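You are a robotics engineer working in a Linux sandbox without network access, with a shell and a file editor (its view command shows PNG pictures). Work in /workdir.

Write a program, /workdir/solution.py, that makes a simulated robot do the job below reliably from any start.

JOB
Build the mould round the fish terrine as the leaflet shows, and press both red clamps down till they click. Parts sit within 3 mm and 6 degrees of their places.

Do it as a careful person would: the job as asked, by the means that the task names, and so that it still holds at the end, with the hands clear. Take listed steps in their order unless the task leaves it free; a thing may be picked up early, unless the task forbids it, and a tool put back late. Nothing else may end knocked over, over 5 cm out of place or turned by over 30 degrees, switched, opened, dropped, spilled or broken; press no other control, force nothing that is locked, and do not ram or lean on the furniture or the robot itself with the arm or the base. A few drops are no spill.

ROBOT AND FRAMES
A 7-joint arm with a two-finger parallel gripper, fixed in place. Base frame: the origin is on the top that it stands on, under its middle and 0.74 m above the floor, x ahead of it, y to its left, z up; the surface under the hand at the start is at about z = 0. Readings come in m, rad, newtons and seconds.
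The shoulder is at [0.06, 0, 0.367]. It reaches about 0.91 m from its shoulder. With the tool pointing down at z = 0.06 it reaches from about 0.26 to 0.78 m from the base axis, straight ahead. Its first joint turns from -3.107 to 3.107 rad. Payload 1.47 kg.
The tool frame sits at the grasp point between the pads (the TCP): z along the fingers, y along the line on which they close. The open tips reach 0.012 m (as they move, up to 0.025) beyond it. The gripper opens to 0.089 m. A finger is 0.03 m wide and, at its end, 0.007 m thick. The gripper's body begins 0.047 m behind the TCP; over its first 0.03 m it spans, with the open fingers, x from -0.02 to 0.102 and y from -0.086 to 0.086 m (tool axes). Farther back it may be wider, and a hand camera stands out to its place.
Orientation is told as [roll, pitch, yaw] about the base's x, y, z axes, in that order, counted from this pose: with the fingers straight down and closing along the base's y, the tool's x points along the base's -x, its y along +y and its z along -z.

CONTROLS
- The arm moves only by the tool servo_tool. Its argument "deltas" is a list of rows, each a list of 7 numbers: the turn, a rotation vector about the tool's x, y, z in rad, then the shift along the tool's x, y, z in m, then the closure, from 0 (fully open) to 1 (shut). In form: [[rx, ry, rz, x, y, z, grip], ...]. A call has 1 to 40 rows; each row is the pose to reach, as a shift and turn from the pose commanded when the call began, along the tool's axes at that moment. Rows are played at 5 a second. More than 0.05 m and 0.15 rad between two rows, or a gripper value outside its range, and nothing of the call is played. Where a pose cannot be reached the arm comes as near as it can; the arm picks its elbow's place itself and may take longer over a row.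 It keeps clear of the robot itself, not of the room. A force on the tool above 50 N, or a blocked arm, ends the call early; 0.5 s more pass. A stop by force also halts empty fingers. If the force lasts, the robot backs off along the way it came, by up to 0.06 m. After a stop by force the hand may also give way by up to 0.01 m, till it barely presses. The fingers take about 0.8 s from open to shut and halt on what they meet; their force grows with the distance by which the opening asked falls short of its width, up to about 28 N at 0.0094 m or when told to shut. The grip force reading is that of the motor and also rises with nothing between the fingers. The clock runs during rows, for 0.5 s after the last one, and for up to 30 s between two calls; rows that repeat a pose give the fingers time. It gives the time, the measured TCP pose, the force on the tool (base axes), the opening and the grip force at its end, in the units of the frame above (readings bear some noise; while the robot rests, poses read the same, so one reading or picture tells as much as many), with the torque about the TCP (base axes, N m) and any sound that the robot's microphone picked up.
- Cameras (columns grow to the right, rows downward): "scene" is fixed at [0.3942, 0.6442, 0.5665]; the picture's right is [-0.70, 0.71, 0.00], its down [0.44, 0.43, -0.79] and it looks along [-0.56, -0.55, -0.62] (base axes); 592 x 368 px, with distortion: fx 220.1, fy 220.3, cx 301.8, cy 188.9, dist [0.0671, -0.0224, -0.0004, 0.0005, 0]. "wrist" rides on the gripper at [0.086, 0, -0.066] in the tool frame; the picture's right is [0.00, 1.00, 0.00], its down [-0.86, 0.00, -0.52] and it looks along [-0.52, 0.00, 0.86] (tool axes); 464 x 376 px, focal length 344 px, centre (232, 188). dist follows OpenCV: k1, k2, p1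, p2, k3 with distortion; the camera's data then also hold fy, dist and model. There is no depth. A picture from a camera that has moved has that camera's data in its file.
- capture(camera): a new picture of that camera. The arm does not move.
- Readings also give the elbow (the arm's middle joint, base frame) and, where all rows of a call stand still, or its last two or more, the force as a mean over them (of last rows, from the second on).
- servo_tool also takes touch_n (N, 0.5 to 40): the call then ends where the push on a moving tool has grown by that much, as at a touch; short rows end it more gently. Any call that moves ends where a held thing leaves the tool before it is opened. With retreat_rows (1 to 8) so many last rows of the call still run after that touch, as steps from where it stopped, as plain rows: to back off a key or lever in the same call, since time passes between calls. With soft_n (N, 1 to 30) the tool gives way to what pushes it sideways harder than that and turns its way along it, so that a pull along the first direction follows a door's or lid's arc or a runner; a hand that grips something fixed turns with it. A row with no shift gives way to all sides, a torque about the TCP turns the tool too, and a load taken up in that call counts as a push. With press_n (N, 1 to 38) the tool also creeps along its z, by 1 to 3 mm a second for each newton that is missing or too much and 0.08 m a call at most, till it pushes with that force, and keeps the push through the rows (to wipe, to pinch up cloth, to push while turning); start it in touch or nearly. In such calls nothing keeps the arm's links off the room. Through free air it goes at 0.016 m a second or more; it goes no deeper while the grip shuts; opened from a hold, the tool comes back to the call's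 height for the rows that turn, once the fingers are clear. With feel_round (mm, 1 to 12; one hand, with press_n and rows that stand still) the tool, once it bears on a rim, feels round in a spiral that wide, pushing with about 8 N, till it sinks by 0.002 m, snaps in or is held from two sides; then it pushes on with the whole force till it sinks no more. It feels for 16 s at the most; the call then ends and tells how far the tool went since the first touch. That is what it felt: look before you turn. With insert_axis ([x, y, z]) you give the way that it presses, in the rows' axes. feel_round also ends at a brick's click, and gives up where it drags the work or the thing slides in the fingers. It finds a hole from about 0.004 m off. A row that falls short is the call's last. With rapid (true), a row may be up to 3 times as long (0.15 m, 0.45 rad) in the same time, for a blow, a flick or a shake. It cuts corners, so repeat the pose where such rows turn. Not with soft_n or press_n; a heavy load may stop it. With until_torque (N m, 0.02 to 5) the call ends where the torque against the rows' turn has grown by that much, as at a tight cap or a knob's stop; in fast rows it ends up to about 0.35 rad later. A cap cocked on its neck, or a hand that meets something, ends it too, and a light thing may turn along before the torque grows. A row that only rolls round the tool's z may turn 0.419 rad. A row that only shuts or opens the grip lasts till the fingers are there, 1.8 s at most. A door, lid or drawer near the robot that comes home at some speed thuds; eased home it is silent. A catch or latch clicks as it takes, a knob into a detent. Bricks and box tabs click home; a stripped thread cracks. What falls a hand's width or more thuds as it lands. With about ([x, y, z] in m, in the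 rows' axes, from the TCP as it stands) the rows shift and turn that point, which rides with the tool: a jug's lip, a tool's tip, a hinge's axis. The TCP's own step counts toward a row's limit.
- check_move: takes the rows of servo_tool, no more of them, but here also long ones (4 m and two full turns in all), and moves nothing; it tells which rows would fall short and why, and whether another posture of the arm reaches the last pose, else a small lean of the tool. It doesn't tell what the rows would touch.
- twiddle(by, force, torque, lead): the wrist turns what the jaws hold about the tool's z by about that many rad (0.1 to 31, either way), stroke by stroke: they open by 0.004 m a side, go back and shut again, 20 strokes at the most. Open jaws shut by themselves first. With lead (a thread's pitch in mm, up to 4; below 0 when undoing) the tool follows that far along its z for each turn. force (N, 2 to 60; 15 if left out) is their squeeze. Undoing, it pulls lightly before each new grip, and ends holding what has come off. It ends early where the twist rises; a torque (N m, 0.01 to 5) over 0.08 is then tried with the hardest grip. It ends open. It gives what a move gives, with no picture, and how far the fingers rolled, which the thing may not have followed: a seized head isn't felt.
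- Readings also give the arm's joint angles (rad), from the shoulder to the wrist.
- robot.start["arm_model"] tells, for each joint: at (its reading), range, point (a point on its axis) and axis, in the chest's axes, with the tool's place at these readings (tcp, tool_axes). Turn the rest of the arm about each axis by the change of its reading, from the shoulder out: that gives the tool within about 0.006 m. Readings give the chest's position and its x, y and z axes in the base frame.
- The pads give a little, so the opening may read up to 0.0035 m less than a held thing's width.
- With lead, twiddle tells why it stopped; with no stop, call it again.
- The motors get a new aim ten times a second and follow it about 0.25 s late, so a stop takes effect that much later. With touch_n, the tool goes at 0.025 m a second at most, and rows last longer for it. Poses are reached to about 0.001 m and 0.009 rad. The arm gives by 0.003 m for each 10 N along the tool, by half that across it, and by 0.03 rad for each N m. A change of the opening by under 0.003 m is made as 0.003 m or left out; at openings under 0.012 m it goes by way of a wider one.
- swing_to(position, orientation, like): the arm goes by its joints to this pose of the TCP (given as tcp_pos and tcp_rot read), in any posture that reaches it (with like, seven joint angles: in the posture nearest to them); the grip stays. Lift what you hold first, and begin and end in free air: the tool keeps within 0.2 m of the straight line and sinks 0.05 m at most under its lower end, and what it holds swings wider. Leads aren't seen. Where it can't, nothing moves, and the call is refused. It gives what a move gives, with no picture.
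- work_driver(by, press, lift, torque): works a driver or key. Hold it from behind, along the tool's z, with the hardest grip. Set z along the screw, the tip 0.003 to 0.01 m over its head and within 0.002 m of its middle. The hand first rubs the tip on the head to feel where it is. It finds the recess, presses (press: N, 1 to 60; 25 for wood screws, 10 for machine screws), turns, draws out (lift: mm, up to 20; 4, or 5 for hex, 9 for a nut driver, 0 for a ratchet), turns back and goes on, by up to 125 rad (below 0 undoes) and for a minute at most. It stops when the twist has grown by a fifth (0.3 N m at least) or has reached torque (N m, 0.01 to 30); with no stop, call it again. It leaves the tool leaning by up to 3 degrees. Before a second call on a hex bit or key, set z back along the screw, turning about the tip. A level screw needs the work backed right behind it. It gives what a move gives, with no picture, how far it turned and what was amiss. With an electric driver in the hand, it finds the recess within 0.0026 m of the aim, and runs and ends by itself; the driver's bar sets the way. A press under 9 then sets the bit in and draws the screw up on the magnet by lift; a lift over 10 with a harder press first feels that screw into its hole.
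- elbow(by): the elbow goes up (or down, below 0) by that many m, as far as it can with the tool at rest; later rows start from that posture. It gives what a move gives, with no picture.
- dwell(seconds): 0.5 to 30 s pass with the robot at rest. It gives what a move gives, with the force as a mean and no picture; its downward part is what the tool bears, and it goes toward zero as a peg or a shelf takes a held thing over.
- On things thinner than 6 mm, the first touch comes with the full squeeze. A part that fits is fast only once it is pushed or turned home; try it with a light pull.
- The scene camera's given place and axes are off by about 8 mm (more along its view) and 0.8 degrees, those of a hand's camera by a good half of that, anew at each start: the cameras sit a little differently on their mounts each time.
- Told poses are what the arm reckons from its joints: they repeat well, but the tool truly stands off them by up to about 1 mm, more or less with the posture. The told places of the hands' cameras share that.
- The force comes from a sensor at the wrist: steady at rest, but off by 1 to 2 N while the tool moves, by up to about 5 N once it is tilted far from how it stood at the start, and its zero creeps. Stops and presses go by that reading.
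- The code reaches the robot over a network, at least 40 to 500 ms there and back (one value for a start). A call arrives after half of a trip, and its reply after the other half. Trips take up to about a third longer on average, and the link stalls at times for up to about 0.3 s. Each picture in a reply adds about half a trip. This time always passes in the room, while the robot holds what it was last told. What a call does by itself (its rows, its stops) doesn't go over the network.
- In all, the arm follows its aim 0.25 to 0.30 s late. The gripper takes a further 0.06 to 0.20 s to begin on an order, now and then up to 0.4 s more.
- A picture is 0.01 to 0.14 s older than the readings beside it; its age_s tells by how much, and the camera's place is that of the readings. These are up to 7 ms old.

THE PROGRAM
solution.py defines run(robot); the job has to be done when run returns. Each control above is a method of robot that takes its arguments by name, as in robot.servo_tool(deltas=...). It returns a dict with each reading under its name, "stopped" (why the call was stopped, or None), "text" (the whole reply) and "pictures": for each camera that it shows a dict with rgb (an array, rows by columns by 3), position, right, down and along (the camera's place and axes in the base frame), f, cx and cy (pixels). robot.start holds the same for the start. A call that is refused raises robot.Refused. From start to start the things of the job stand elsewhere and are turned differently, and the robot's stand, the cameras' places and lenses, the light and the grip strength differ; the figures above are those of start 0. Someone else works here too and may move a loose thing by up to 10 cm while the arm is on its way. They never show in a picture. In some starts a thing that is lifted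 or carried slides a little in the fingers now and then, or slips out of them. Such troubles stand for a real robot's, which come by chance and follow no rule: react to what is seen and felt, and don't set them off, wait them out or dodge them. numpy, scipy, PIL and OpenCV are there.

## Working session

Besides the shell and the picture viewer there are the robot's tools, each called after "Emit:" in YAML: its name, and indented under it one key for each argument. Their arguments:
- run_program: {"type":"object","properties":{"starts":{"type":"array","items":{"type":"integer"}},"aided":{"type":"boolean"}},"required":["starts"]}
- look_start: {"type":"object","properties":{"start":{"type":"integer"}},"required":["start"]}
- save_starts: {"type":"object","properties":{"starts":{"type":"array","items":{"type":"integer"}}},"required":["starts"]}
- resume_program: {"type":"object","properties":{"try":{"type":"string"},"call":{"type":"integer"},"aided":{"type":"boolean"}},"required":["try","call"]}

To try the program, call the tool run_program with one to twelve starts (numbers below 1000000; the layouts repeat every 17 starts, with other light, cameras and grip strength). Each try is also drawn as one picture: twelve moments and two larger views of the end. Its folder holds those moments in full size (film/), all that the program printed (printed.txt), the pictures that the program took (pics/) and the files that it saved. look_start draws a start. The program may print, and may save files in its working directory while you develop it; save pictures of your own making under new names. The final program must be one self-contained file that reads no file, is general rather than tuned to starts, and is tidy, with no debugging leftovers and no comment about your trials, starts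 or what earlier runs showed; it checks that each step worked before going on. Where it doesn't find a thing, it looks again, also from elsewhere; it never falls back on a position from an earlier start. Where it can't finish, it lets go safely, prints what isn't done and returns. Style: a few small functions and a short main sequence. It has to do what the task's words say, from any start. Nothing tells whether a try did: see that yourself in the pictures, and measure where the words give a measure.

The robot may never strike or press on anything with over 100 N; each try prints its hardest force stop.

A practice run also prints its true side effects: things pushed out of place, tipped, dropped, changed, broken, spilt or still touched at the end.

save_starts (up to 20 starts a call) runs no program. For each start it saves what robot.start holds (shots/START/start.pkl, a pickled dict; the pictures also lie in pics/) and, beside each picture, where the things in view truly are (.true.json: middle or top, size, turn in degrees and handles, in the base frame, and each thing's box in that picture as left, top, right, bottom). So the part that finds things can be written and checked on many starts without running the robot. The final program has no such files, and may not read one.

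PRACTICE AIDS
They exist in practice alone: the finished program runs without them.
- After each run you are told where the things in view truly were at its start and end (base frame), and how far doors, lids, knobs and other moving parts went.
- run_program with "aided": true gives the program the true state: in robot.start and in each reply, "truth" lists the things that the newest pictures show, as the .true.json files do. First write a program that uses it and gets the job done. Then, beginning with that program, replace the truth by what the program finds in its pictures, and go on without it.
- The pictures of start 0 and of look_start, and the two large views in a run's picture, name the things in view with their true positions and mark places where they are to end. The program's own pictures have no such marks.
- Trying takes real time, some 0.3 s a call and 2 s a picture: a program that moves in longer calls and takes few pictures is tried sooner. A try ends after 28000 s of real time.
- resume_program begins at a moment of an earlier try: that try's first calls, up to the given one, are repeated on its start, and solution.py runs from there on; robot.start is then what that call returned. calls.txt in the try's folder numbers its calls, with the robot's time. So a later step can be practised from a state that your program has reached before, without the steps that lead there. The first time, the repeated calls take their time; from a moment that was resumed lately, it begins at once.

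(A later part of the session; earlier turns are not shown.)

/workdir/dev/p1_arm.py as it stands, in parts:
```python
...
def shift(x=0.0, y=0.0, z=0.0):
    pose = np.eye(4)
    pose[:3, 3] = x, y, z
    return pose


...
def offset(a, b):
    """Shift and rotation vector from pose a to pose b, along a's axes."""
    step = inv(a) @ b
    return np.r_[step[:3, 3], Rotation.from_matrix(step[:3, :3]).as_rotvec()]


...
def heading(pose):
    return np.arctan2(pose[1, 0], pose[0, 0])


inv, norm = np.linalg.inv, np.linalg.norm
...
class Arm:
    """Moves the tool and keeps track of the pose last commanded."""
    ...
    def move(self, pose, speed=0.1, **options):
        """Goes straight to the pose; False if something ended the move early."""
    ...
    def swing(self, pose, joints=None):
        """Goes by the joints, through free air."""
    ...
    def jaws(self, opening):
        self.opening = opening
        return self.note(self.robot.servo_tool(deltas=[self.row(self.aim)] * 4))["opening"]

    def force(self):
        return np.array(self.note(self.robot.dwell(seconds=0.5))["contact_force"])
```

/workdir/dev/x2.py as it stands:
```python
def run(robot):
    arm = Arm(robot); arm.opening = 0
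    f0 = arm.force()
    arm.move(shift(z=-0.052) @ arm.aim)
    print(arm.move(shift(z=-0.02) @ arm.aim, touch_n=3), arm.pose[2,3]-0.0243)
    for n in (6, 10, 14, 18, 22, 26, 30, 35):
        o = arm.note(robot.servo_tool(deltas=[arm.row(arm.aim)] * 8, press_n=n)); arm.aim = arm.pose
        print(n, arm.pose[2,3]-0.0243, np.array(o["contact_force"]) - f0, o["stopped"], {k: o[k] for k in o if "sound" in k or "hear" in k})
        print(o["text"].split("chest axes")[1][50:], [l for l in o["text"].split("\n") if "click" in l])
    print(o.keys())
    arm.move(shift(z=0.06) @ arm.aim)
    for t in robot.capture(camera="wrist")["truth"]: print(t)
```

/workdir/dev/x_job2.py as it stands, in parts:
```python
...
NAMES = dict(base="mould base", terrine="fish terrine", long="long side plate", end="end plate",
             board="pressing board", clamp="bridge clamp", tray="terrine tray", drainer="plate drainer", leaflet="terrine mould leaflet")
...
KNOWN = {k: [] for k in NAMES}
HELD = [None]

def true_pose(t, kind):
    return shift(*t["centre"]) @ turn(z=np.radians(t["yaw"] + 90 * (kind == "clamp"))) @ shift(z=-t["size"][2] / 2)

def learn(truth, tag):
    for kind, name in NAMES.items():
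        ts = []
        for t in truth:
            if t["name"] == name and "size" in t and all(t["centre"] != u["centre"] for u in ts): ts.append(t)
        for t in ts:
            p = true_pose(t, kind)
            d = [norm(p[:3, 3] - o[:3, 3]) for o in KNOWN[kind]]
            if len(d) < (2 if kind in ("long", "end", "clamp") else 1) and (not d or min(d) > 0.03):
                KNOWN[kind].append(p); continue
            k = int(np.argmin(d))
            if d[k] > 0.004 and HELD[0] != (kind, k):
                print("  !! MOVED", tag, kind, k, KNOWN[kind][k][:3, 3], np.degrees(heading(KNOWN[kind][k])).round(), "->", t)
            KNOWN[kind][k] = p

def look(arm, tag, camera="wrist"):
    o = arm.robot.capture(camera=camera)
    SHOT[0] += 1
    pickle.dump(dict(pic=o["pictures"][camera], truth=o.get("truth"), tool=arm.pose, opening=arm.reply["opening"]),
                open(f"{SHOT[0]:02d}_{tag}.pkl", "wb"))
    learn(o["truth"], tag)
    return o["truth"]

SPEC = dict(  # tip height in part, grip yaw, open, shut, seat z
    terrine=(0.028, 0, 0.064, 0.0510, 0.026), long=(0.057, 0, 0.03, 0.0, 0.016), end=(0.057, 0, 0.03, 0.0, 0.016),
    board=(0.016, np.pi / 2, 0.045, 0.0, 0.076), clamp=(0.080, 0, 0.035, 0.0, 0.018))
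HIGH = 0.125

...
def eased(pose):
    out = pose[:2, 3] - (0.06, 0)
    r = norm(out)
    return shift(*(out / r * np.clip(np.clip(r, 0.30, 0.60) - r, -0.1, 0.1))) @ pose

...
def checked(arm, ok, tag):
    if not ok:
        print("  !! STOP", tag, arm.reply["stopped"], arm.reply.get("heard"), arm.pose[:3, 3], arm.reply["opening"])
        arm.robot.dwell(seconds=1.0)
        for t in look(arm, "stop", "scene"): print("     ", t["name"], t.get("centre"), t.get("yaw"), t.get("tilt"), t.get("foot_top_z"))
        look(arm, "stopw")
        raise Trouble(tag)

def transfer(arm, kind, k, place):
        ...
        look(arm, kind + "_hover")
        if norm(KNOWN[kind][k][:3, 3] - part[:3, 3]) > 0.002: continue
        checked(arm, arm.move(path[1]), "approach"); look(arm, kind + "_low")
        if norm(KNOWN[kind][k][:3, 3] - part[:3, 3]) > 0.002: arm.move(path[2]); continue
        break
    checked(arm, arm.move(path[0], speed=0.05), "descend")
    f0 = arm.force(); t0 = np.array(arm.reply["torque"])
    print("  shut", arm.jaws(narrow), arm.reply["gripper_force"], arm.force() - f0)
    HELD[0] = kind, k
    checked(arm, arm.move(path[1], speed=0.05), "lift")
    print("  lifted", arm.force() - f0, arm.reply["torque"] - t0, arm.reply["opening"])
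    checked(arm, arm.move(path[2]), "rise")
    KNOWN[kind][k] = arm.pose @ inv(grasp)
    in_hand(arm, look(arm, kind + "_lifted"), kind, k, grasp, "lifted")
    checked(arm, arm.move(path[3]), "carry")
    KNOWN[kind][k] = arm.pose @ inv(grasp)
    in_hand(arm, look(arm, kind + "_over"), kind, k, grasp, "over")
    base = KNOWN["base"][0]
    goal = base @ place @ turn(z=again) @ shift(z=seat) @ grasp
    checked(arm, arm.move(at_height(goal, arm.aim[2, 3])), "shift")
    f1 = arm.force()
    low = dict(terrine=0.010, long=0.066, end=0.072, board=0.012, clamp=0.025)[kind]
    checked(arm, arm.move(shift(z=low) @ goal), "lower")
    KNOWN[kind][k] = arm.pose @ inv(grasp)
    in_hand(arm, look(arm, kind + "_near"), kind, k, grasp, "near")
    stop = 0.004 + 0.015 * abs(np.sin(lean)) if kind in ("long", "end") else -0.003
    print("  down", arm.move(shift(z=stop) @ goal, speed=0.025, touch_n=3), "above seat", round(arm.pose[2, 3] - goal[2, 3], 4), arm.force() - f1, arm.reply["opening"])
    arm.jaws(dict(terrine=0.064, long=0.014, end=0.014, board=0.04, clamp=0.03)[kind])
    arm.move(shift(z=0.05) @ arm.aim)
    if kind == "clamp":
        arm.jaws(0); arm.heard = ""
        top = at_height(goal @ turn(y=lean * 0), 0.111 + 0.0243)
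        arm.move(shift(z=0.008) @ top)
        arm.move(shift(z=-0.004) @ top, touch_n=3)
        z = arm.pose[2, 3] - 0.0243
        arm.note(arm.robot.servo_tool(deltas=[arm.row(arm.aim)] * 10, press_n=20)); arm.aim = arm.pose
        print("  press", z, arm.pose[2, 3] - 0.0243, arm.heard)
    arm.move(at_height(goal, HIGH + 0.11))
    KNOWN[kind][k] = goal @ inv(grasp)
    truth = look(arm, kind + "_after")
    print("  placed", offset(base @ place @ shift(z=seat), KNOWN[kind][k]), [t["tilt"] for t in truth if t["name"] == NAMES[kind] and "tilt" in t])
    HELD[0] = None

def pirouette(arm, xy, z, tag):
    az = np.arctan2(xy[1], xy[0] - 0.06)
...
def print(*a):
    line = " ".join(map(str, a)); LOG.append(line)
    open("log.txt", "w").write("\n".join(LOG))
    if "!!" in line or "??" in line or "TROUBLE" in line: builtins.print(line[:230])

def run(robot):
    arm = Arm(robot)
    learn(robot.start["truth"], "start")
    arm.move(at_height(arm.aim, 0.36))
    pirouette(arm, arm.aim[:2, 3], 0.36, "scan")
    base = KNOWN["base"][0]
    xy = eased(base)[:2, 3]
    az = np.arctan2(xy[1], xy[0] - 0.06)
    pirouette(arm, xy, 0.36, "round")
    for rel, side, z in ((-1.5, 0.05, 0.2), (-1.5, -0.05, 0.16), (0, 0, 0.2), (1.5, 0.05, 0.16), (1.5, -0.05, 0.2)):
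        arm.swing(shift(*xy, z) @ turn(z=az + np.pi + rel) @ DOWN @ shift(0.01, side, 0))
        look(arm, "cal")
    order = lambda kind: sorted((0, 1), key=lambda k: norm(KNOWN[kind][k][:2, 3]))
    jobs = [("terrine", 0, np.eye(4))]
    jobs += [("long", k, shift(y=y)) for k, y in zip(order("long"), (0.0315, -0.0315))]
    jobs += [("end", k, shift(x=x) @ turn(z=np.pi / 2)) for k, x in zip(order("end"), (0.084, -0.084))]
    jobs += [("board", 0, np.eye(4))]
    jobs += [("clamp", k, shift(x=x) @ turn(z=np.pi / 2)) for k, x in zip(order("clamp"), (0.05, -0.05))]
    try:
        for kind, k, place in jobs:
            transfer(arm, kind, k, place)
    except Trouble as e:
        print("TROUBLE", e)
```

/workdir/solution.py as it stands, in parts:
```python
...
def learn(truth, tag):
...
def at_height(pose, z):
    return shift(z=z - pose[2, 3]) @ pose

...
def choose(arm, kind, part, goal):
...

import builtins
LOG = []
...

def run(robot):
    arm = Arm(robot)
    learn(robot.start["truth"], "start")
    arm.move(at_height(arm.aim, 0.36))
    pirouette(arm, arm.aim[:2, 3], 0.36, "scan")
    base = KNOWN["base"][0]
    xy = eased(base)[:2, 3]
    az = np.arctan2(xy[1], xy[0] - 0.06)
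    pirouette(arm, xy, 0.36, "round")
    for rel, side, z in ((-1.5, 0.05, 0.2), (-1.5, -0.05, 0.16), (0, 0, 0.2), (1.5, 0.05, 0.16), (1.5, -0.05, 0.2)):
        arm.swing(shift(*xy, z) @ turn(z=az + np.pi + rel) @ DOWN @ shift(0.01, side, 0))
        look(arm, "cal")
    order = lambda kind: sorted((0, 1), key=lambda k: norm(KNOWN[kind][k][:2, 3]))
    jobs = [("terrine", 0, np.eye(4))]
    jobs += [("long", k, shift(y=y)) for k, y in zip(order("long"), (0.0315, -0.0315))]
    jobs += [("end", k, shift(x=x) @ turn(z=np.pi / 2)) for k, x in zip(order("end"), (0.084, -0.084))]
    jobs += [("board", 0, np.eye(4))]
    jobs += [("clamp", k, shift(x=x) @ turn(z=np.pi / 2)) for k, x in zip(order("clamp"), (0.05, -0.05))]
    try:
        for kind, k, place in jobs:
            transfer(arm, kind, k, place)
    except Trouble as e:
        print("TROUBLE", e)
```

View /workdir/v/a.png

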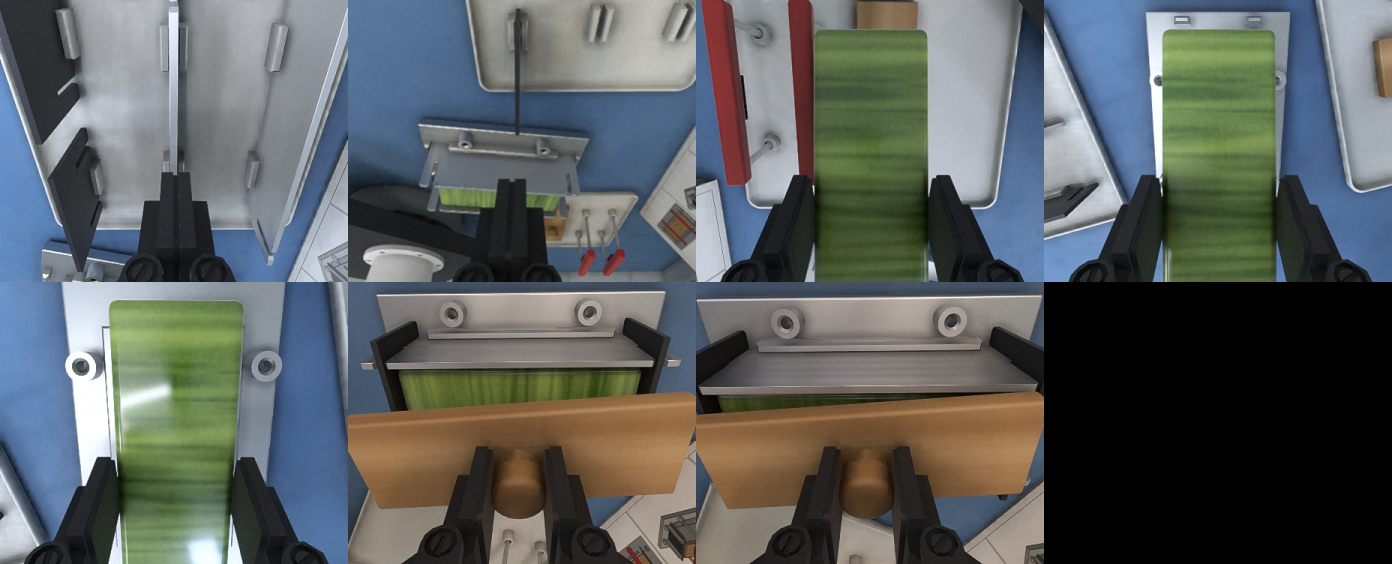

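```bash
cd /workdir; python - <<'E'
s=open('dev/x_job2.py').read()
s=s.replace("terrine=(0.028, 0, 0.064, 0.0510, 0.026), long=(0.057, 0, 0.03, 0.0, 0.016), end=(0.057, 0, 0.03, 0.0, 0.016)","terrine=(0.018, 0, 0.064, 0.0510, 0.026), long=(0.046, 0, 0.03, 0.0, 0.016), end=(0.042, 0, 0.03, 0.0, 0.016)")
s=s.replace("clamp=(0.080,","clamp=(0.072,")
s=s.replace("HIGH = 0.125","HIGH = 0.135")
s=s.replace('''stop = 0.004 + 0.015 * abs(np.sin(lean)) if kind in ("long", "end") else -0.003''','''stop = 0.061 - tip + 0.015 * abs(np.sin(lean)) if kind in ("long", "end") else 0.002 if kind == "clamp" else -0.003''')
s=s.replace("low = dict(terrine=0.010, long=0.066, end=0.072, board=0.012, clamp=0.025)[kind]","low = dict(terrine=0.025, long=0.075, end=0.085, board=0.025, clamp=0.035)[kind]")
s=s.replace('''        for t in look(arm, "stop", "scene"): print("     ", t["name"], t.get("centre"), t.get("yaw"), t.get("tilt"), t.get("foot_top_z"))
        look(arm, "stopw")
''','''        arm.move(shift(z=0.06) @ arm.aim)
        for cam in ("scene", "wrist"):
            for t in look(arm, "stop" + cam, cam):
                if HELD[0] and t["name"] == NAMES[HELD[0][0]] and "size" in t and np.allclose(true_pose(t, HELD[0][0]), KNOWN[HELD[0][0]][HELD[0][1]]):
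                    print("  !! lies", offset(PICKED[0], true_pose(t, HELD[0][0])), t.get("tilt"), t.get("foot_top_z")); PICKED[1] = t["tilt"]
''')
s=s.replace("HELD = [None]","HELD = [None]\nPICKED = [None, 0]")
s=s.replace("    HELD[0] = kind, k\n","    HELD[0] = kind, k; PICKED[:] = part, 0\n")
s=s.replace('''arm.reply.get("heard"), arm.pose[:3, 3], arm.reply["opening"])''','''arm.reply.get("heard"), HELD[0], HELD[0] and arm.pose[:3, 3] - PICKED[0][:3, 3], arm.reply["opening"])''')
s=s.replace('''tag, arm.reply["stopped"],''','''tag, arm.reply["stopped"][:45],''')
a=s.index('    pirouette(arm, arm.aim[:2, 3], 0.36, "scan")'); b=s.index('    order = lambda')
s=s[:a]+'''    pirouette(arm, arm.aim[:2, 3], 0.36, "scan")
    if any(len(KNOWN[k]) < (2 if k in ("long", "end", "clamp") else 1) for k in SPEC): pirouette(arm, eased(KNOWN["base"][0])[:2, 3], 0.36, "round")
'''+s[b:]
a=s.index('    try:\n        for kind, k, place in jobs')
s=s[:a]+'''    for kind, k, place in jobs:
        for attempt in range(3):
            try:
                transfer(arm, kind, k, place)
                break
            except Trouble as e:
                print("TROUBLE", e)
                HELD[0] = None
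                if PICKED[1] > 20: return
'''
s=s.replace('''    HELD[0] = None

def pirouette''','''    o = offset(base @ place @ shift(z=seat), KNOWN[kind][k])
    if norm(o[:3]) > 0.0027: print("  !! badly placed", kind, o)
    HELD[0] = None

def pirouette''')
s=s.replace('''print("  !! MOVED", tag, kind, k, KNOWN[kind][k][:3, 3], np.degrees(heading(KNOWN[kind][k])).round(), "->", t)''','''print("  !! MOVED" if d[k] > 0.008 else "  moved", tag, kind, k, offset(KNOWN[kind][k], p), t["tilt"])''')
open('dev/x_job3.py','w').write(s)
E
cat dev/p1_arm.py dev/x_job3.py > solution.py
```

```text
(no output)
```

Emit:
run_program:
  starts: [4,6,10,15,16,17,18,19,20,21,22,23]
  aided: true

```text
start 4: the program ran to its end; ended at 327 s after 219 calls; force stops 0; side effects: none; picture: runs/017_start4/film.png
truly, at the start (base frame, m): mould base middle [0.41, 0.077, 0.016], turned 119.0 degrees; long side plate middle [0.619, 0.218, 0.037], turned -134.0 degrees; end plate middle [0.607, 0.31, 0.037], turned -134.0 degrees; long side plate middle [0.67, 0.168, 0.037], turned -134.0 degrees; end plate middle [0.526, 0.226, 0.037], turned -134.0 degrees; fish terrine middle [0.194, -0.053, 0.029], turned -135.0 degrees; pressing board middle [0.248, -0.107, 0.022], turned -135.0 degrees; bridge clamp middle [0.292, -0.15, 0.051], turned -45.0 degrees; bridge clamp middle [0.328, -0.187, 0.051], turned -45.0 degrees; terrine mould leaflet middle [0.658, -0.084, 0.133], turned -134.0 degrees; terrine tray middle [0.257, -0.115, 0.009], turned -135.0 degrees
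truly, at the end (base frame, m): mould base middle [0.41, 0.077, 0.016], turned 119.0 degrees; long side plate middle [0.383, 0.062, 0.049], turned -61.0 degrees; end plate middle [0.452, 0.003, 0.049], turned -151.0 degrees; long side plate middle [0.437, 0.092, 0.049], turned -61.0 degrees; end plate middle [0.369, 0.15, 0.049], turned -151.0 degrees; fish terrine middle [0.41, 0.078, 0.051], turned -61.0 degrees; pressing board middle [0.413, 0.077, 0.1], turned -65.0 degrees; bridge clamp middle [0.387, 0.12, 0.069], turned -61.0 degrees; bridge clamp middle [0.435, 0.033, 0.068], turned -61.0 degrees; terrine mould leaflet middle [0.658, -0.084, 0.133], turned -134.0 degrees; terrine tray middle [0.257, -0.115, 0.009], turned -135.0 degrees; plate drainer middle [0.619, 0.218, 0.01], turned -134.0 degrees
  ?? in hand terrine lifted [-0.0031 -0.0003 -0.0118] 0.1 (15, [0.103, 0.193])
  ?? in hand terrine over [-0.0038  0.0001 -0.0119] 0.1 (16, [0.103, 0.193])
  ?? in hand terrine near [-0.0026  0.0004 -0.0128] 0.1 (7, [0.027, 0.097])
  ?? in hand end over [-0.0001  0.0001 -0.0029] 0.2 (0, [0.132, 0.198])
  ?? in hand end near [-0.0005 -0.0003 -0.0026] 0.2 (0, [0.098, 0.164])
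  ?? in hand board over [ 0.0002  0.0019 -0.0021] -3.9 (2, [0.132, 0.171])
  ?? in hand board near [ 0.      0.0021 -0.0017] -3.9 (2, [0.098, 0.137])
  !! badly placed board [-0.0001 -0.0022  0.006   0.      0.      3.0718]
  ?? in hand clamp over [ 0.0002  0.0002 -0.0056] -0.0 (0, [0.129, 0.222])
  ?? in hand clamp near [ 0.0004  0.0003 -0.005 ] -0.0 (0, [0.047, 0.14])
  !! badly placed clamp [-0.0003 -0.0001  0.0035 -0.     -0.     -3.1416]
  !! badly placed clamp [-0.0005  0.0006  0.0035 -0.     -0.     -3.1416]

start 6: the program ran to its end; ended at 492 s after 283 calls; force stops 0; side effects: none; picture: runs/017_start6/film.png
truly, at the start (base frame, m): mould base middle [0.384, -0.005, 0.016], turned -13.0 degrees; long side plate middle [0.602, 0.157, 0.037], turned -131.0 degrees; end plate middle [0.586, 0.248, 0.037], turned -131.0 degrees; long side plate middle [0.656, 0.109, 0.037], turned -131.0 degrees; end plate middle [0.51, 0.16, 0.037], turned -131.0 degrees; fish terrine middle [0.158, -0.156, 0.029], turned -133.0 degrees; pressing board middle [0.213, -0.208, 0.022], turned -133.0 degrees; bridge clamp middle [0.257, -0.251, 0.051], turned -43.0 degrees; bridge clamp middle [0.295, -0.286, 0.051], turned -43.0 degrees; terrine mould leaflet middle [0.607, -0.202, 0.133], turned -132.0 degrees; plate drainer middle [0.602, 0.157, 0.01], turned -131.0 degrees; terrine tray middle [0.221, -0.216, 0.009], turned -133.0 degrees
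truly, at the end (base frame, m): mould base middle [0.384, -0.005, 0.016], turned -13.0 degrees; long side plate middle [0.39, 0.025, 0.049], turned 167.0 degrees; end plate middle [0.301, 0.013, 0.049], turned -103.0 degrees; long side plate middle [0.377, -0.035, 0.049], turned 167.0 degrees; end plate middle [0.466, -0.023, 0.049], turned -103.0 degrees; fish terrine middle [0.384, -0.005, 0.051], turned -13.0 degrees; pressing board middle [0.384, -0.004, 0.094], turned -13.0 degrees; bridge clamp middle [0.433, -0.016, 0.063], turned -13.0 degrees; bridge clamp middle [0.336, 0.006, 0.063], turned -13.0 degrees; terrine tray middle [0.235, -0.23, 0.009], turned -134.0 degrees; terrine mould leaflet middle [0.607, -0.202, 0.133], turned -132.0 degrees; plate drainer middle [0.601, 0.157, 0.01], turned -131.0 degrees
  !! MOVED pulled board 0 [ 0.0314 -0.0011  0.      0.      0.     -0.0175] 0
  !! MOVED terrine_lifted board 0 [ 0.003   0.0084  0.      0.      0.     -0.0873] 0
  ?? in hand terrine lifted [ 0.0133 -0.0011 -0.0341] 0.0 (30, [0.065, 0.186])
  ?? in hand terrine over [ 0.014  -0.0004 -0.0343] 0.0 (31, [0.063, 0.187])
  !! STOP lower stopped in row 5: the held thing left the too None ('terrine', 0) [0.2125 0.168  0.0983] 0.0513
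  !! lies [-0.2729  0.0437  0.022   0.      0.      2.1118] 0 [0.026, 0.076]
  !! lies [-0.2729  0.0437  0.022   0.      0.      2.1118] 0 [0.026, 0.076]
TROUBLE lower
  !! STOP rise stopped in row 5: the held thing left the too None ('terrine', 0) [0.     0.0001 0.1496] 0.0507
  !! lies [-0.0023  0.0056  0.      0.      0.     -0.0175] 0 [0.026, 0.076]
  !! lies [-0.0023  0.0056  0.      0.      0.     -0.0175] 0 [0.026, 0.076]
TROUBLE rise
  ?? in hand long lifted [-0.0003 -0.0004 -0.0042] 0.2 (0, [0.13, 0.197])
  ?? in hand long over [-0.0006  0.0003 -0.0042] -0.1 (0, [0.131, 0.197])
  ?? in hand long near [-0.0001  0.0001 -0.0036] -0.1 (0, [0.086, 0.153])
  ?? in hand end near [-0.0008 -0.0005 -0.0034] 0.1 (0, [0.097, 0.163])

start 10: the program crashed; ended at 13 s after 10 calls; force stops 0; side effects: none; picture: runs/017_start10/film.png
truly, at the start (base frame, m): mould base middle [0.447, 0.158, 0.016], turned -43.0 degrees; long side plate middle [0.696, 0.254, 0.037], turned -130.0 degrees; end plate middle [0.678, 0.345, 0.037], turned -130.0 degrees; long side plate middle [0.751, 0.207, 0.037], turned -130.0 degrees; end plate middle [0.603, 0.256, 0.037], turned -130.0 degrees; fish terrine middle [0.259, -0.057, 0.029], turned -133.0 degrees; pressing board middle [0.314, -0.109, 0.022], turned -133.0 degrees; bridge clamp middle [0.359, -0.151, 0.051], turned -43.0 degrees; bridge clamp middle [0.397, -0.187, 0.051], turned -43.0 degrees
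truly, at the end (base frame, m): mould base middle [0.447, 0.158, 0.016], turned -43.0 degrees; long side plate middle [0.696, 0.254, 0.037], turned -130.0 degrees; end plate middle [0.678, 0.345, 0.037], turned -130.0 degrees; long side plate middle [0.751, 0.207, 0.037], turned -130.0 degrees; end plate middle [0.603, 0.256, 0.037], turned -130.0 degrees; fish terrine middle [0.259, -0.057, 0.029], turned -133.0 degrees; pressing board middle [0.314, -0.109, 0.022], turned -133.0 degrees; bridge clamp middle [0.359, -0.151, 0.051], turned -43.0 degrees; bridge clamp middle [0.397, -0.187, 0.051], turned -43.0 degrees
Traceback (most recent call last):
  File "solution.py", line 369, in run
    transfer(arm, kind, k, place)
    ~~~~~~~~^^^^^^^^^^^^^^^^^^^^^
  File "solution.py", line 291, in transfer
    if kind == "terrine" and attempt == 0 and pull_tray(arm, options): continue
                                              ~~~~~~~~~^^^^^^^^^^^^^^
  File "solution.py", line 241, in pull_tray
    tray = KNOWN["tray"][0]
           ~~~~~~~~~~~~~^^^
IndexError: list index out of range

start 15: the program ran to its end; ended at 336 s after 219 calls; force stops 0; side effects: none; picture: runs/017_start15/film.png
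truly, at the start (base frame, m): mould base middle [0.287, -0.016, 0.016], turned 126.0 degrees; long side plate middle [0.535, 0.087, 0.037], turned -136.0 degrees; end plate middle [0.528, 0.179, 0.037], turned -136.0 degrees; long side plate middle [0.585, 0.035, 0.037], turned -136.0 degrees; end plate middle [0.444, 0.098, 0.037], turned -136.0 degrees; fish terrine middle [0.13, -0.187, 0.029], turned -135.0 degrees; pressing board middle [0.184, -0.241, 0.022], turned -135.0 degrees; bridge clamp middle [0.227, -0.284, 0.051], turned -45.0 degrees; bridge clamp middle [0.264, -0.321, 0.051], turned -45.0 degrees; terrine mould leaflet middle [0.551, -0.251, 0.133], turned -134.0 degrees; plate drainer middle [0.535, 0.087, 0.01], turned -136.0 degrees; terrine tray middle [0.192, -0.249, 0.009], turned -135.0 degrees
truly, at the end (base frame, m): mould base middle [0.287, -0.016, 0.016], turned 126.0 degrees; long side plate middle [0.262, -0.034, 0.049], turned 126.0 degrees; end plate middle [0.336, -0.084, 0.049], turned -144.0 degrees; long side plate middle [0.312, 0.002, 0.049], turned 126.0 degrees; end plate middle [0.237, 0.052, 0.049], turned -144.0 degrees; fish terrine middle [0.287, -0.016, 0.051], turned -54.0 degrees; pressing board middle [0.287, -0.015, 0.094], turned -54.0 degrees; bridge clamp middle [0.257, 0.024, 0.063], turned -54.0 degrees; bridge clamp middle [0.316, -0.056, 0.063], turned -54.0 degrees; terrine tray middle [0.191, -0.248, 0.009], turned -135.0 degrees; terrine mould leaflet middle [0.551, -0.251, 0.133], turned -134.0 degrees; plate drainer middle [0.535, 0.087, 0.01], turned -136.0 degrees
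  ?? in hand long over [-0.0002  0.0004 -0.0056] -0.1 (0, [0.129, 0.196])
  ?? in hand long near [ 0.0006 -0.     -0.0049] -0.2 (0, [0.085, 0.152])
  ?? in hand clamp over [ 0.0012  0.0003 -0.0058] -0.1 (3, [0.126, 0.226])
  ?? in hand clamp near [ 0.0019  0.0002 -0.0056] -0.1 (3, [0.044, 0.143])

start 16: the program ran to its end; ended at 362 s after 219 calls; force stops 0; side effects: none; picture: runs/017_start16/film.png
truly, at the start (base frame, m): mould base middle [0.277, 0.414, 0.016], turned -17.0 degrees; long side plate middle [0.329, 0.671, 0.037], turned -97.0 degrees; end plate middle [0.265, 0.737, 0.037], turned -97.0 degrees; long side plate middle [0.401, 0.661, 0.037], turned -97.0 degrees; end plate middle [0.25, 0.622, 0.037], turned -97.0 degrees; fish terrine middle [0.225, 0.15, 0.029], turned -90.0 degrees; pressing board middle [0.301, 0.15, 0.022], turned -90.0 degrees; bridge clamp middle [0.363, 0.15, 0.051], turned 0.0 degrees; bridge clamp middle [0.415, 0.15, 0.051], turned 0.0 degrees; terrine tray middle [0.313, 0.15, 0.009], turned -90.0 degrees; terrine mould leaflet middle [0.574, 0.374, 0.133], turned -90.0 degrees
truly, at the end (base frame, m): mould base middle [0.277, 0.414, 0.016], turned -17.0 degrees; long side plate middle [0.286, 0.444, 0.049], turned -17.0 degrees; end plate middle [0.197, 0.438, 0.049], turned -107.0 degrees; long side plate middle [0.268, 0.384, 0.049], turned -17.0 degrees; end plate middle [0.358, 0.39, 0.049], turned -107.0 degrees; fish terrine middle [0.277, 0.414, 0.051], turned -17.0 degrees; pressing board middle [0.277, 0.414, 0.094], turned -17.0 degrees; bridge clamp middle [0.325, 0.4, 0.063], turned -17.0 degrees; bridge clamp middle [0.229, 0.428, 0.063], turned -17.0 degrees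; plate drainer middle [0.33, 0.671, 0.01], turned -97.0 degrees; terrine tray middle [0.312, 0.15, 0.009], turned -90.0 degrees; terrine mould leaflet middle [0.574, 0.374, 0.133], turned -90.0 degrees
  ?? in hand terrine lifted [ 0.0006  0.0002 -0.0227] 0.0 (0, [0.111, 0.162])
  ?? in hand terrine over [ 0.0006  0.0002 -0.0225] 0.1 (0, [0.112, 0.162])
  ?? in hand terrine near [ 0.0005 -0.0001 -0.0221] 0.1 (0, [0.029, 0.079])

start 17: the program crashed; ended at 15 s after 10 calls; force stops 0; side effects: none; picture: runs/017_start17/film.png
truly, at the start (base frame, m): mould base middle [0.338, -0.028, 0.016], turned -141.0 degrees; long side plate middle [0.549, 0.131, 0.037], turned -135.0 degrees; end plate middle [0.538, 0.223, 0.037], turned -135.0 degrees; long side plate middle [0.6, 0.08, 0.037], turned -135.0 degrees; end plate middle [0.457, 0.141, 0.037], turned -135.0 degrees; fish terrine middle [0.124, -0.194, 0.029], turned -135.0 degrees; pressing board middle [0.178, -0.248, 0.022], turned -135.0 degrees; bridge clamp middle [0.221, -0.292, 0.051], turned -45.0 degrees; bridge clamp middle [0.258, -0.328, 0.051], turned -45.0 degrees; plate drainer middle [0.549, 0.131, 0.01], turned -135.0 degrees; napkin middle [0.743, 0.376, 0.016], its own corners [[0.779, 0.357, 0.001], [0.776, 0.282, 0.015], [0.613, 0.262, 0.001], [0.749, 0.518, 0.001]], 37% lying open
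truly, at the end (base frame, m): mould base middle [0.338, -0.028, 0.016], turned -141.0 degrees; long side plate middle [0.549, 0.131, 0.037], turned -135.0 degrees; end plate middle [0.538, 0.223, 0.037], turned -135.0 degrees; long side plate middle [0.6, 0.08, 0.037], turned -135.0 degrees; end plate middle [0.457, 0.141, 0.037], turned -135.0 degrees; fish terrine middle [0.124, -0.194, 0.029], turned -135.0 degrees; pressing board middle [0.178, -0.248, 0.022], turned -135.0 degrees; bridge clamp middle [0.221, -0.292, 0.051], turned -45.0 degrees; bridge clamp middle [0.258, -0.328, 0.051], turned -45.0 degrees; plate drainer middle [0.549, 0.131, 0.01], turned -135.0 degrees
Traceback (most recent call last):
  File "solution.py", line 369, in run
    transfer(arm, kind, k, place)
    ~~~~~~~~^^^^^^^^^^^^^^^^^^^^^
  File "solution.py", line 291, in transfer
    if kind == "terrine" and attempt == 0 and pull_tray(arm, options): continue
                                              ~~~~~~~~~^^^^^^^^^^^^^^
  File "solution.py", line 241, in pull_tray
    tray = KNOWN["tray"][0]
           ~~~~~~~~~~~~~^^^
IndexError: list index out of range

start 18: the program ran to its end; ended at 324 s after 219 calls; force stops 0; side effects: none; picture: runs/017_start18/film.png
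truly, at the start (base frame, m): mould base middle [0.396, -0.205, 0.016], turned -94.0 degrees; long side plate middle [0.654, -0.333, 0.037], turned 174.0 degrees; end plate middle [0.72, -0.268, 0.037], turned 174.0 degrees; long side plate middle [0.646, -0.404, 0.037], turned 174.0 degrees; end plate middle [0.604, -0.255, 0.037], turned 174.0 degrees; fish terrine middle [0.15, -0.225, 0.029], turned 180.0 degrees; pressing board middle [0.15, -0.301, 0.022], turned 180.0 degrees; bridge clamp middle [0.15, -0.363, 0.051], turned -90.0 degrees; bridge clamp middle [0.15, -0.415, 0.051], turned -90.0 degrees; terrine tray middle [0.15, -0.313, 0.009], turned 180.0 degrees; terrine mould leaflet middle [0.413, -0.584, 0.133], turned 179.0 degrees; plate drainer middle [0.654, -0.333, 0.01], turned 174.0 degrees
truly, at the end (base frame, m): mould base middle [0.396, -0.205, 0.016], turned -94.0 degrees; long side plate middle [0.427, -0.207, 0.049], turned 86.0 degrees; end plate middle [0.402, -0.121, 0.049], turned 176.0 degrees; long side plate middle [0.365, -0.203, 0.049], turned 86.0 degrees; end plate middle [0.39, -0.289, 0.049], turned 176.0 degrees; fish terrine middle [0.396, -0.205, 0.051], turned -94.0 degrees; pressing board middle [0.396, -0.205, 0.094], turned -94.0 degrees; bridge clamp middle [0.392, -0.255, 0.063], turned -94.0 degrees; bridge clamp middle [0.4, -0.155, 0.063], turned -94.0 degrees; terrine tray middle [0.15, -0.312, 0.009], turned 180.0 degrees; plate drainer middle [0.654, -0.332, 0.01], turned 174.0 degrees; terrine mould leaflet middle [0.413, -0.584, 0.133], turned 179.0 degrees

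start 19: the program ran to its end; ended at 201 s after 143 calls; force stops 0; side effects: none; picture: runs/017_start19/film.png
truly, at the start (base frame, m): mould base middle [0.433, -0.172, 0.016], turned 174.0 degrees; long side plate middle [0.69, -0.293, 0.037], turned -180.0 degrees; end plate middle [0.748, -0.221, 0.037], turned -180.0 degrees; long side plate middle [0.69, -0.365, 0.037], turned -180.0 degrees; end plate middle [0.632, -0.221, 0.037], turned -180.0 degrees; fish terrine middle [0.156, -0.221, 0.029], turned -179.0 degrees; pressing board middle [0.157, -0.297, 0.022], turned -179.0 degrees; bridge clamp middle [0.158, -0.358, 0.051], turned -89.0 degrees; bridge clamp middle [0.159, -0.41, 0.051], turned -89.0 degrees; terrine tray middle [0.157, -0.309, 0.009], turned -179.0 degrees; terrine mould leaflet middle [0.477, -0.568, 0.133], turned 179.0 degrees
truly, at the end (base frame, m): mould base middle [0.433, -0.172, 0.016], turned 174.0 degrees; long side plate middle [0.43, -0.203, 0.049], turned 174.0 degrees; end plate middle [0.695, -0.164, 0.011], turned -180.0 degrees; long side plate middle [0.436, -0.141, 0.049], turned 174.0 degrees; end plate middle [0.349, -0.163, 0.049], turned 84.0 degrees; fish terrine middle [0.433, -0.172, 0.051], turned 174.0 degrees; pressing board middle [0.157, -0.297, 0.022], turned -179.0 degrees; bridge clamp middle [0.158, -0.358, 0.051], turned -89.0 degrees; bridge clamp middle [0.159, -0.41, 0.051], turned -89.0 degrees; plate drainer middle [0.69, -0.293, 0.01], turned 180.0 degrees; napkin middle [0.991, -0.26, 0.016], its own corners [[1.003, -0.299, 0.001], [0.948, -0.349, 0.015], [0.819, -0.248, 0.001], [1.096, -0.163, 0.001]], 37% lying open; terrine mould leaflet middle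 [0.477, -0.568, 0.133], turned 179.0 degrees
  ?? in hand long over [-0.0004  0.0007 -0.0041] -0.1 (0, [0.131, 0.198])
  ?? in hand long near [-0.0006 -0.0002 -0.0039] -0.1 (0, [0.086, 0.154])
  !! STOP rise stopped in row 4: the held thing left the too None ('long', 1) [-0.0489  0.027   0.1539] 0.0
  !! lies [ 0.009 -0.006  0.016  0.     0.     0.   ] 0 [0.02, 0.086]
  !! lies [ 0.009 -0.006  0.016  0.     0.     0.   ] 0 [0.02, 0.086]
TROUBLE rise
  ?? in hand long lifted [-0.      0.0003 -0.004 ] 0.0 (0, [0.13, 0.197])
  ?? in hand long over [-0.0001 -0.0003 -0.0041] -0.1 (0, [0.131, 0.197])
  ?? in hand long near [ 0.     -0.0004 -0.0043] -0.1 (0, [0.087, 0.153])
  !! STOP rise stopped in row 5: the held thing left the too None ('end', 0) [-0.059   0.0178  0.1559] 0.0
  !! lies [ 0.053 -0.057 -0.026  0.     0.     0.   ] 106 [0.0, 0.022]
  !! lies [ 0.053 -0.057 -0.026  0.     0.     0.   ] 106 [0.0, 0.022]
TROUBLE rise

start 20: the program crashed; ended at 17 s after 10 calls; force stops 0; side effects: none; picture: runs/017_start20/film.png
truly, at the start (base frame, m): mould base middle [0.213, 0.364, 0.016], turned 157.0 degrees; long side plate middle [0.259, 0.627, 0.037], turned -101.0 degrees; end plate middle [0.199, 0.697, 0.037], turned -101.0 degrees; long side plate middle [0.33, 0.613, 0.037], turned -101.0 degrees; end plate middle [0.178, 0.583, 0.037], turned -101.0 degrees; fish terrine middle [0.172, 0.108, 0.029], turned -89.0 degrees; pressing board middle [0.248, 0.108, 0.022], turned -89.0 degrees; bridge clamp middle [0.309, 0.109, 0.051], turned 1.0 degrees; bridge clamp middle [0.361, 0.109, 0.051], turned 1.0 degrees; plate drainer middle [0.259, 0.627, 0.01], turned -101.0 degrees
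truly, at the end (base frame, m): mould base middle [0.213, 0.364, 0.016], turned 157.0 degrees; long side plate middle [0.259, 0.627, 0.037], turned -101.0 degrees; end plate middle [0.199, 0.697, 0.037], turned -101.0 degrees; long side plate middle [0.33, 0.613, 0.037], turned -101.0 degrees; end plate middle [0.178, 0.583, 0.037], turned -101.0 degrees; fish terrine middle [0.172, 0.108, 0.029], turned -89.0 degrees; pressing board middle [0.248, 0.108, 0.022], turned -89.0 degrees; bridge clamp middle [0.309, 0.109, 0.051], turned 1.0 degrees; bridge clamp middle [0.361, 0.109, 0.051], turned 1.0 degrees
Traceback (most recent call last):
  File "solution.py", line 369, in run
    transfer(arm, kind, k, place)
    ~~~~~~~~^^^^^^^^^^^^^^^^^^^^^
  File "solution.py", line 291, in transfer
    if kind == "terrine" and attempt == 0 and pull_tray(arm, options): continue
                                              ~~~~~~~~~^^^^^^^^^^^^^^
  File "solution.py", line 241, in pull_tray
    tray = KNOWN["tray"][0]
           ~~~~~~~~~~~~~^^^
IndexError: list index out of range

start 21: the program crashed; ended at 15 s after 10 calls; force stops 0; side effects: none; picture: runs/017_start21/film.png
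truly, at the start (base frame, m): mould base middle [0.41, 0.077, 0.016], turned 119.0 degrees; long side plate middle [0.619, 0.218, 0.037], turned -134.0 degrees; end plate middle [0.607, 0.31, 0.037], turned -134.0 degrees; long side plate middle [0.67, 0.168, 0.037], turned -134.0 degrees; end plate middle [0.526, 0.226, 0.037], turned -134.0 degrees; fish terrine middle [0.194, -0.053, 0.029], turned -135.0 degrees; pressing board middle [0.248, -0.107, 0.022], turned -135.0 degrees; bridge clamp middle [0.292, -0.15, 0.051], turned -45.0 degrees; bridge clamp middle [0.328, -0.187, 0.051], turned -45.0 degrees; plate drainer middle [0.619, 0.218, 0.01], turned -134.0 degrees; terrine mould leaflet middle [0.658, -0.084, 0.133], turned -134.0 degrees
truly, at the end (base frame, m): mould base middle [0.41, 0.077, 0.016], turned 119.0 degrees; long side plate middle [0.619, 0.218, 0.037], turned -134.0 degrees; end plate middle [0.607, 0.31, 0.037], turned -134.0 degrees; long side plate middle [0.67, 0.168, 0.037], turned -134.0 degrees; end plate middle [0.526, 0.226, 0.037], turned -134.0 degrees; fish terrine middle [0.194, -0.053, 0.029], turned -135.0 degrees; pressing board middle [0.248, -0.107, 0.022], turned -135.0 degrees; bridge clamp middle [0.292, -0.15, 0.051], turned -45.0 degrees; bridge clamp middle [0.328, -0.187, 0.051], turned -45.0 degrees; plate drainer middle [0.619, 0.218, 0.01], turned -134.0 degrees; terrine mould leaflet middle [0.658, -0.084, 0.133], turned -134.0 degrees
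Traceback (most recent call last):
  File "solution.py", line 369, in run
    transfer(arm, kind, k, place)
    ~~~~~~~~^^^^^^^^^^^^^^^^^^^^^
  File "solution.py", line 291, in transfer
    if kind == "terrine" and attempt == 0 and pull_tray(arm, options): continue
                                              ~~~~~~~~~^^^^^^^^^^^^^^
  File "solution.py", line 241, in pull_tray
    tray = KNOWN["tray"][0]
           ~~~~~~~~~~~~~^^^
IndexError: list index out of range

start 22: the program crashed; ended at 14 s after 10 calls; force stops 0; side effects: none; picture: runs/017_start22/film.png
truly, at the start (base frame, m): mould base middle [0.334, 0.003, 0.016], turned -29.0 degrees; long side plate middle [0.562, 0.117, 0.037], turned -135.0 degrees; end plate middle [0.551, 0.209, 0.037], turned -135.0 degrees; long side plate middle [0.613, 0.066, 0.037], turned -135.0 degrees; end plate middle [0.47, 0.126, 0.037], turned -135.0 degrees; fish terrine middle [0.145, -0.175, 0.029], turned -136.0 degrees; pressing board middle [0.198, -0.23, 0.022], turned -136.0 degrees; bridge clamp middle [0.241, -0.274, 0.051], turned -46.0 degrees; bridge clamp middle [0.278, -0.311, 0.051], turned -46.0 degrees; plate drainer middle [0.562, 0.117, 0.01], turned -135.0 degrees; napkin middle [0.743, 0.376, 0.016], its own corners [[0.779, 0.357, 0.001], [0.776, 0.282, 0.015], [0.613, 0.262, 0.001], [0.749, 0.518, 0.001]], 37% lying open
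truly, at the end (base frame, m): mould base middle [0.334, 0.003, 0.016], turned -29.0 degrees; long side plate middle [0.562, 0.117, 0.037], turned -135.0 degrees; end plate middle [0.551, 0.209, 0.037], turned -135.0 degrees; long side plate middle [0.613, 0.066, 0.037], turned -135.0 degrees; end plate middle [0.47, 0.126, 0.037], turned -135.0 degrees; fish terrine middle [0.145, -0.175, 0.029], turned -136.0 degrees; pressing board middle [0.198, -0.23, 0.022], turned -136.0 degrees; bridge clamp middle [0.241, -0.274, 0.051], turned -46.0 degrees; bridge clamp middle [0.278, -0.311, 0.051], turned -46.0 degrees; plate drainer middle [0.562, 0.117, 0.01], turned -135.0 degrees
Traceback (most recent call last):
  File "solution.py", line 369, in run
    transfer(arm, kind, k, place)
    ~~~~~~~~^^^^^^^^^^^^^^^^^^^^^
  File "solution.py", line 291, in transfer
    if kind == "terrine" and attempt == 0 and pull_tray(arm, options): continue
                                              ~~~~~~~~~^^^^^^^^^^^^^^
  File "solution.py", line 241, in pull_tray
    tray = KNOWN["tray"][0]
           ~~~~~~~~~~~~~^^^
IndexError: list index out of range

start 23: the program ran to its end; ended at 393 s after 241 calls; force stops 0; side effects: none; picture: runs/017_start23/film.png
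truly, at the start (base frame, m): mould base middle [0.384, -0.005, 0.016], turned -13.0 degrees; long side plate middle [0.602, 0.157, 0.037], turned -131.0 degrees; end plate middle [0.586, 0.248, 0.037], turned -131.0 degrees; long side plate middle [0.656, 0.109, 0.037], turned -131.0 degrees; end plate middle [0.51, 0.16, 0.037], turned -131.0 degrees; fish terrine middle [0.158, -0.156, 0.029], turned -133.0 degrees; pressing board middle [0.213, -0.208, 0.022], turned -133.0 degrees; bridge clamp middle [0.257, -0.251, 0.051], turned -43.0 degrees; bridge clamp middle [0.295, -0.286, 0.051], turned -43.0 degrees; terrine tray middle [0.221, -0.216, 0.009], turned -133.0 degrees; terrine mould leaflet middle [0.607, -0.202, 0.133], turned -132.0 degrees
truly, at the end (base frame, m): mould base middle [0.384, -0.005, 0.016], turned -13.0 degrees; long side plate middle [0.391, 0.026, 0.049], turned 167.0 degrees; end plate middle [0.302, 0.014, 0.049], turned -103.0 degrees; long side plate middle [0.377, -0.035, 0.049], turned 167.0 degrees; end plate middle [0.466, -0.023, 0.049], turned -103.0 degrees; fish terrine middle [0.382, -0.005, 0.051], turned -13.0 degrees; pressing board middle [0.385, -0.005, 0.094], turned -13.0 degrees; bridge clamp middle [0.433, -0.016, 0.063], turned -13.0 degrees; bridge clamp middle [0.335, 0.006, 0.063], turned -13.0 degrees; terrine tray middle [0.238, -0.232, 0.009], turned -134.0 degrees; terrine mould leaflet middle [0.607, -0.202, 0.133], turned -132.0 degrees; plate drainer middle [0.602, 0.157, 0.01], turned -131.0 degrees
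```

```bash
cd /workdir; for d in runs/01[67]_start*; do [ -f $d/log.txt ] && echo $d $(grep -m1 -A2 "^terrine cost" $d/log.txt | grep "cost\|shut" | sed 's/q \[.*//; s/\[.*//' | tr '\n' ' '); done; python - <<'E'
s=open('dev/x_job3.py').read()
s=s[:s.index('import builtins')]+'''
def run(robot):
    arm = Arm(robot)
    learn(robot.start["truth"], "start")
    arm.move(at_height(arm.aim, 0.36))
    part = KNOWN["terrine"][0]
    x = round(KNOWN["base"][0][0, 3], 3)
    asks = {0.396: [.0515, .051, .051, .051, .0505, .0505, .0505], 0.433: [.051, .0505, .05, .05, .05], 0.491: [.051, .05, .049, .049], 0.47: [.051, .049, .047, .045]}[x]
    arm.jaws(0.064)
    cost, q, path, lean, grasp, again = choose(arm, "terrine", part, KNOWN["base"][0])[0]
    arm.swing(path[2], q); arm.move(path[1])
    print("empty", [(arm.jaws(a), arm.reply["gripper_force"]) for a in (0.051, 0.064, 0.051, 0.064)])
    arm.move(path[0])
    for a in asks:
        o = arm.jaws(a); g = arm.reply["gripper_force"]; arm.force(); g2 = arm.reply["gripper_force"]; arm.force()
        print(a, o, g, g2, arm.reply["gripper_force"], "open", arm.jaws(0.06), arm.reply["gripper_force"])
    arm.move(path[1]); arm.move(path[2])
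    print([t for t in look(arm, "a") if "fish" in t["name"]])
'''
open('dev/x4.py','w').write(s)
E
cat dev/p1_arm.py dev/x4.py > solution.py
```

```text
runs/016_start0 terrine cost 2.8 lean 0.15 shut 0.0524 4.3
runs/016_start1 terrine cost 0.89 lean 0 shut 0.0524 3.9
runs/016_start10 terrine cost 1.64 lean 0 shut 0.0525 6.5
runs/016_start12 terrine cost 0.99 lean 0 shut 0.0523 4.4
runs/016_start13 terrine cost 1.89 lean -0.15 shut 0.0524 6.5
runs/016_start14 terrine cost 1.57 lean -0.15 shut 0.0526 4.1
runs/016_start15 terrine cost 2.42 lean -0.3 shut 0.0525 4.3
runs/016_start2 terrine cost 0.93 lean 0 shut 0.0524 3.6
runs/016_start4 terrine cost 2.51 lean 0.3 shut 0.0524 4.4
runs/016_start5 terrine cost 2.23 lean -0.3 shut 0.0523 3.9
runs/016_start7 terrine cost 1.66 lean 0.15 shut 0.0524 3.9
runs/016_start9 terrine cost 1.25 lean 0 shut 0.0525 3.9
runs/017_start15 terrine cost 2.48 lean -0.3 shut 0.0525 4.1
runs/017_start16 terrine cost 1.48 lean 0 shut 0.0525 3.6
runs/017_start18 terrine cost 0.91 lean 0 shut 0.0521 7.1
runs/017_start19 terrine cost 1.0 lean 0 shut 0.0524 3.7
runs/017_start23 terrine cost 2.19 lean -0.3 shut 0.0527 2.9
runs/017_start4 terrine cost 2.63 lean 0.3 shut 0.0524 4.3
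runs/017_start6 terrine cost 2.19 lean -0.3 shut 0.0524 3.4
```

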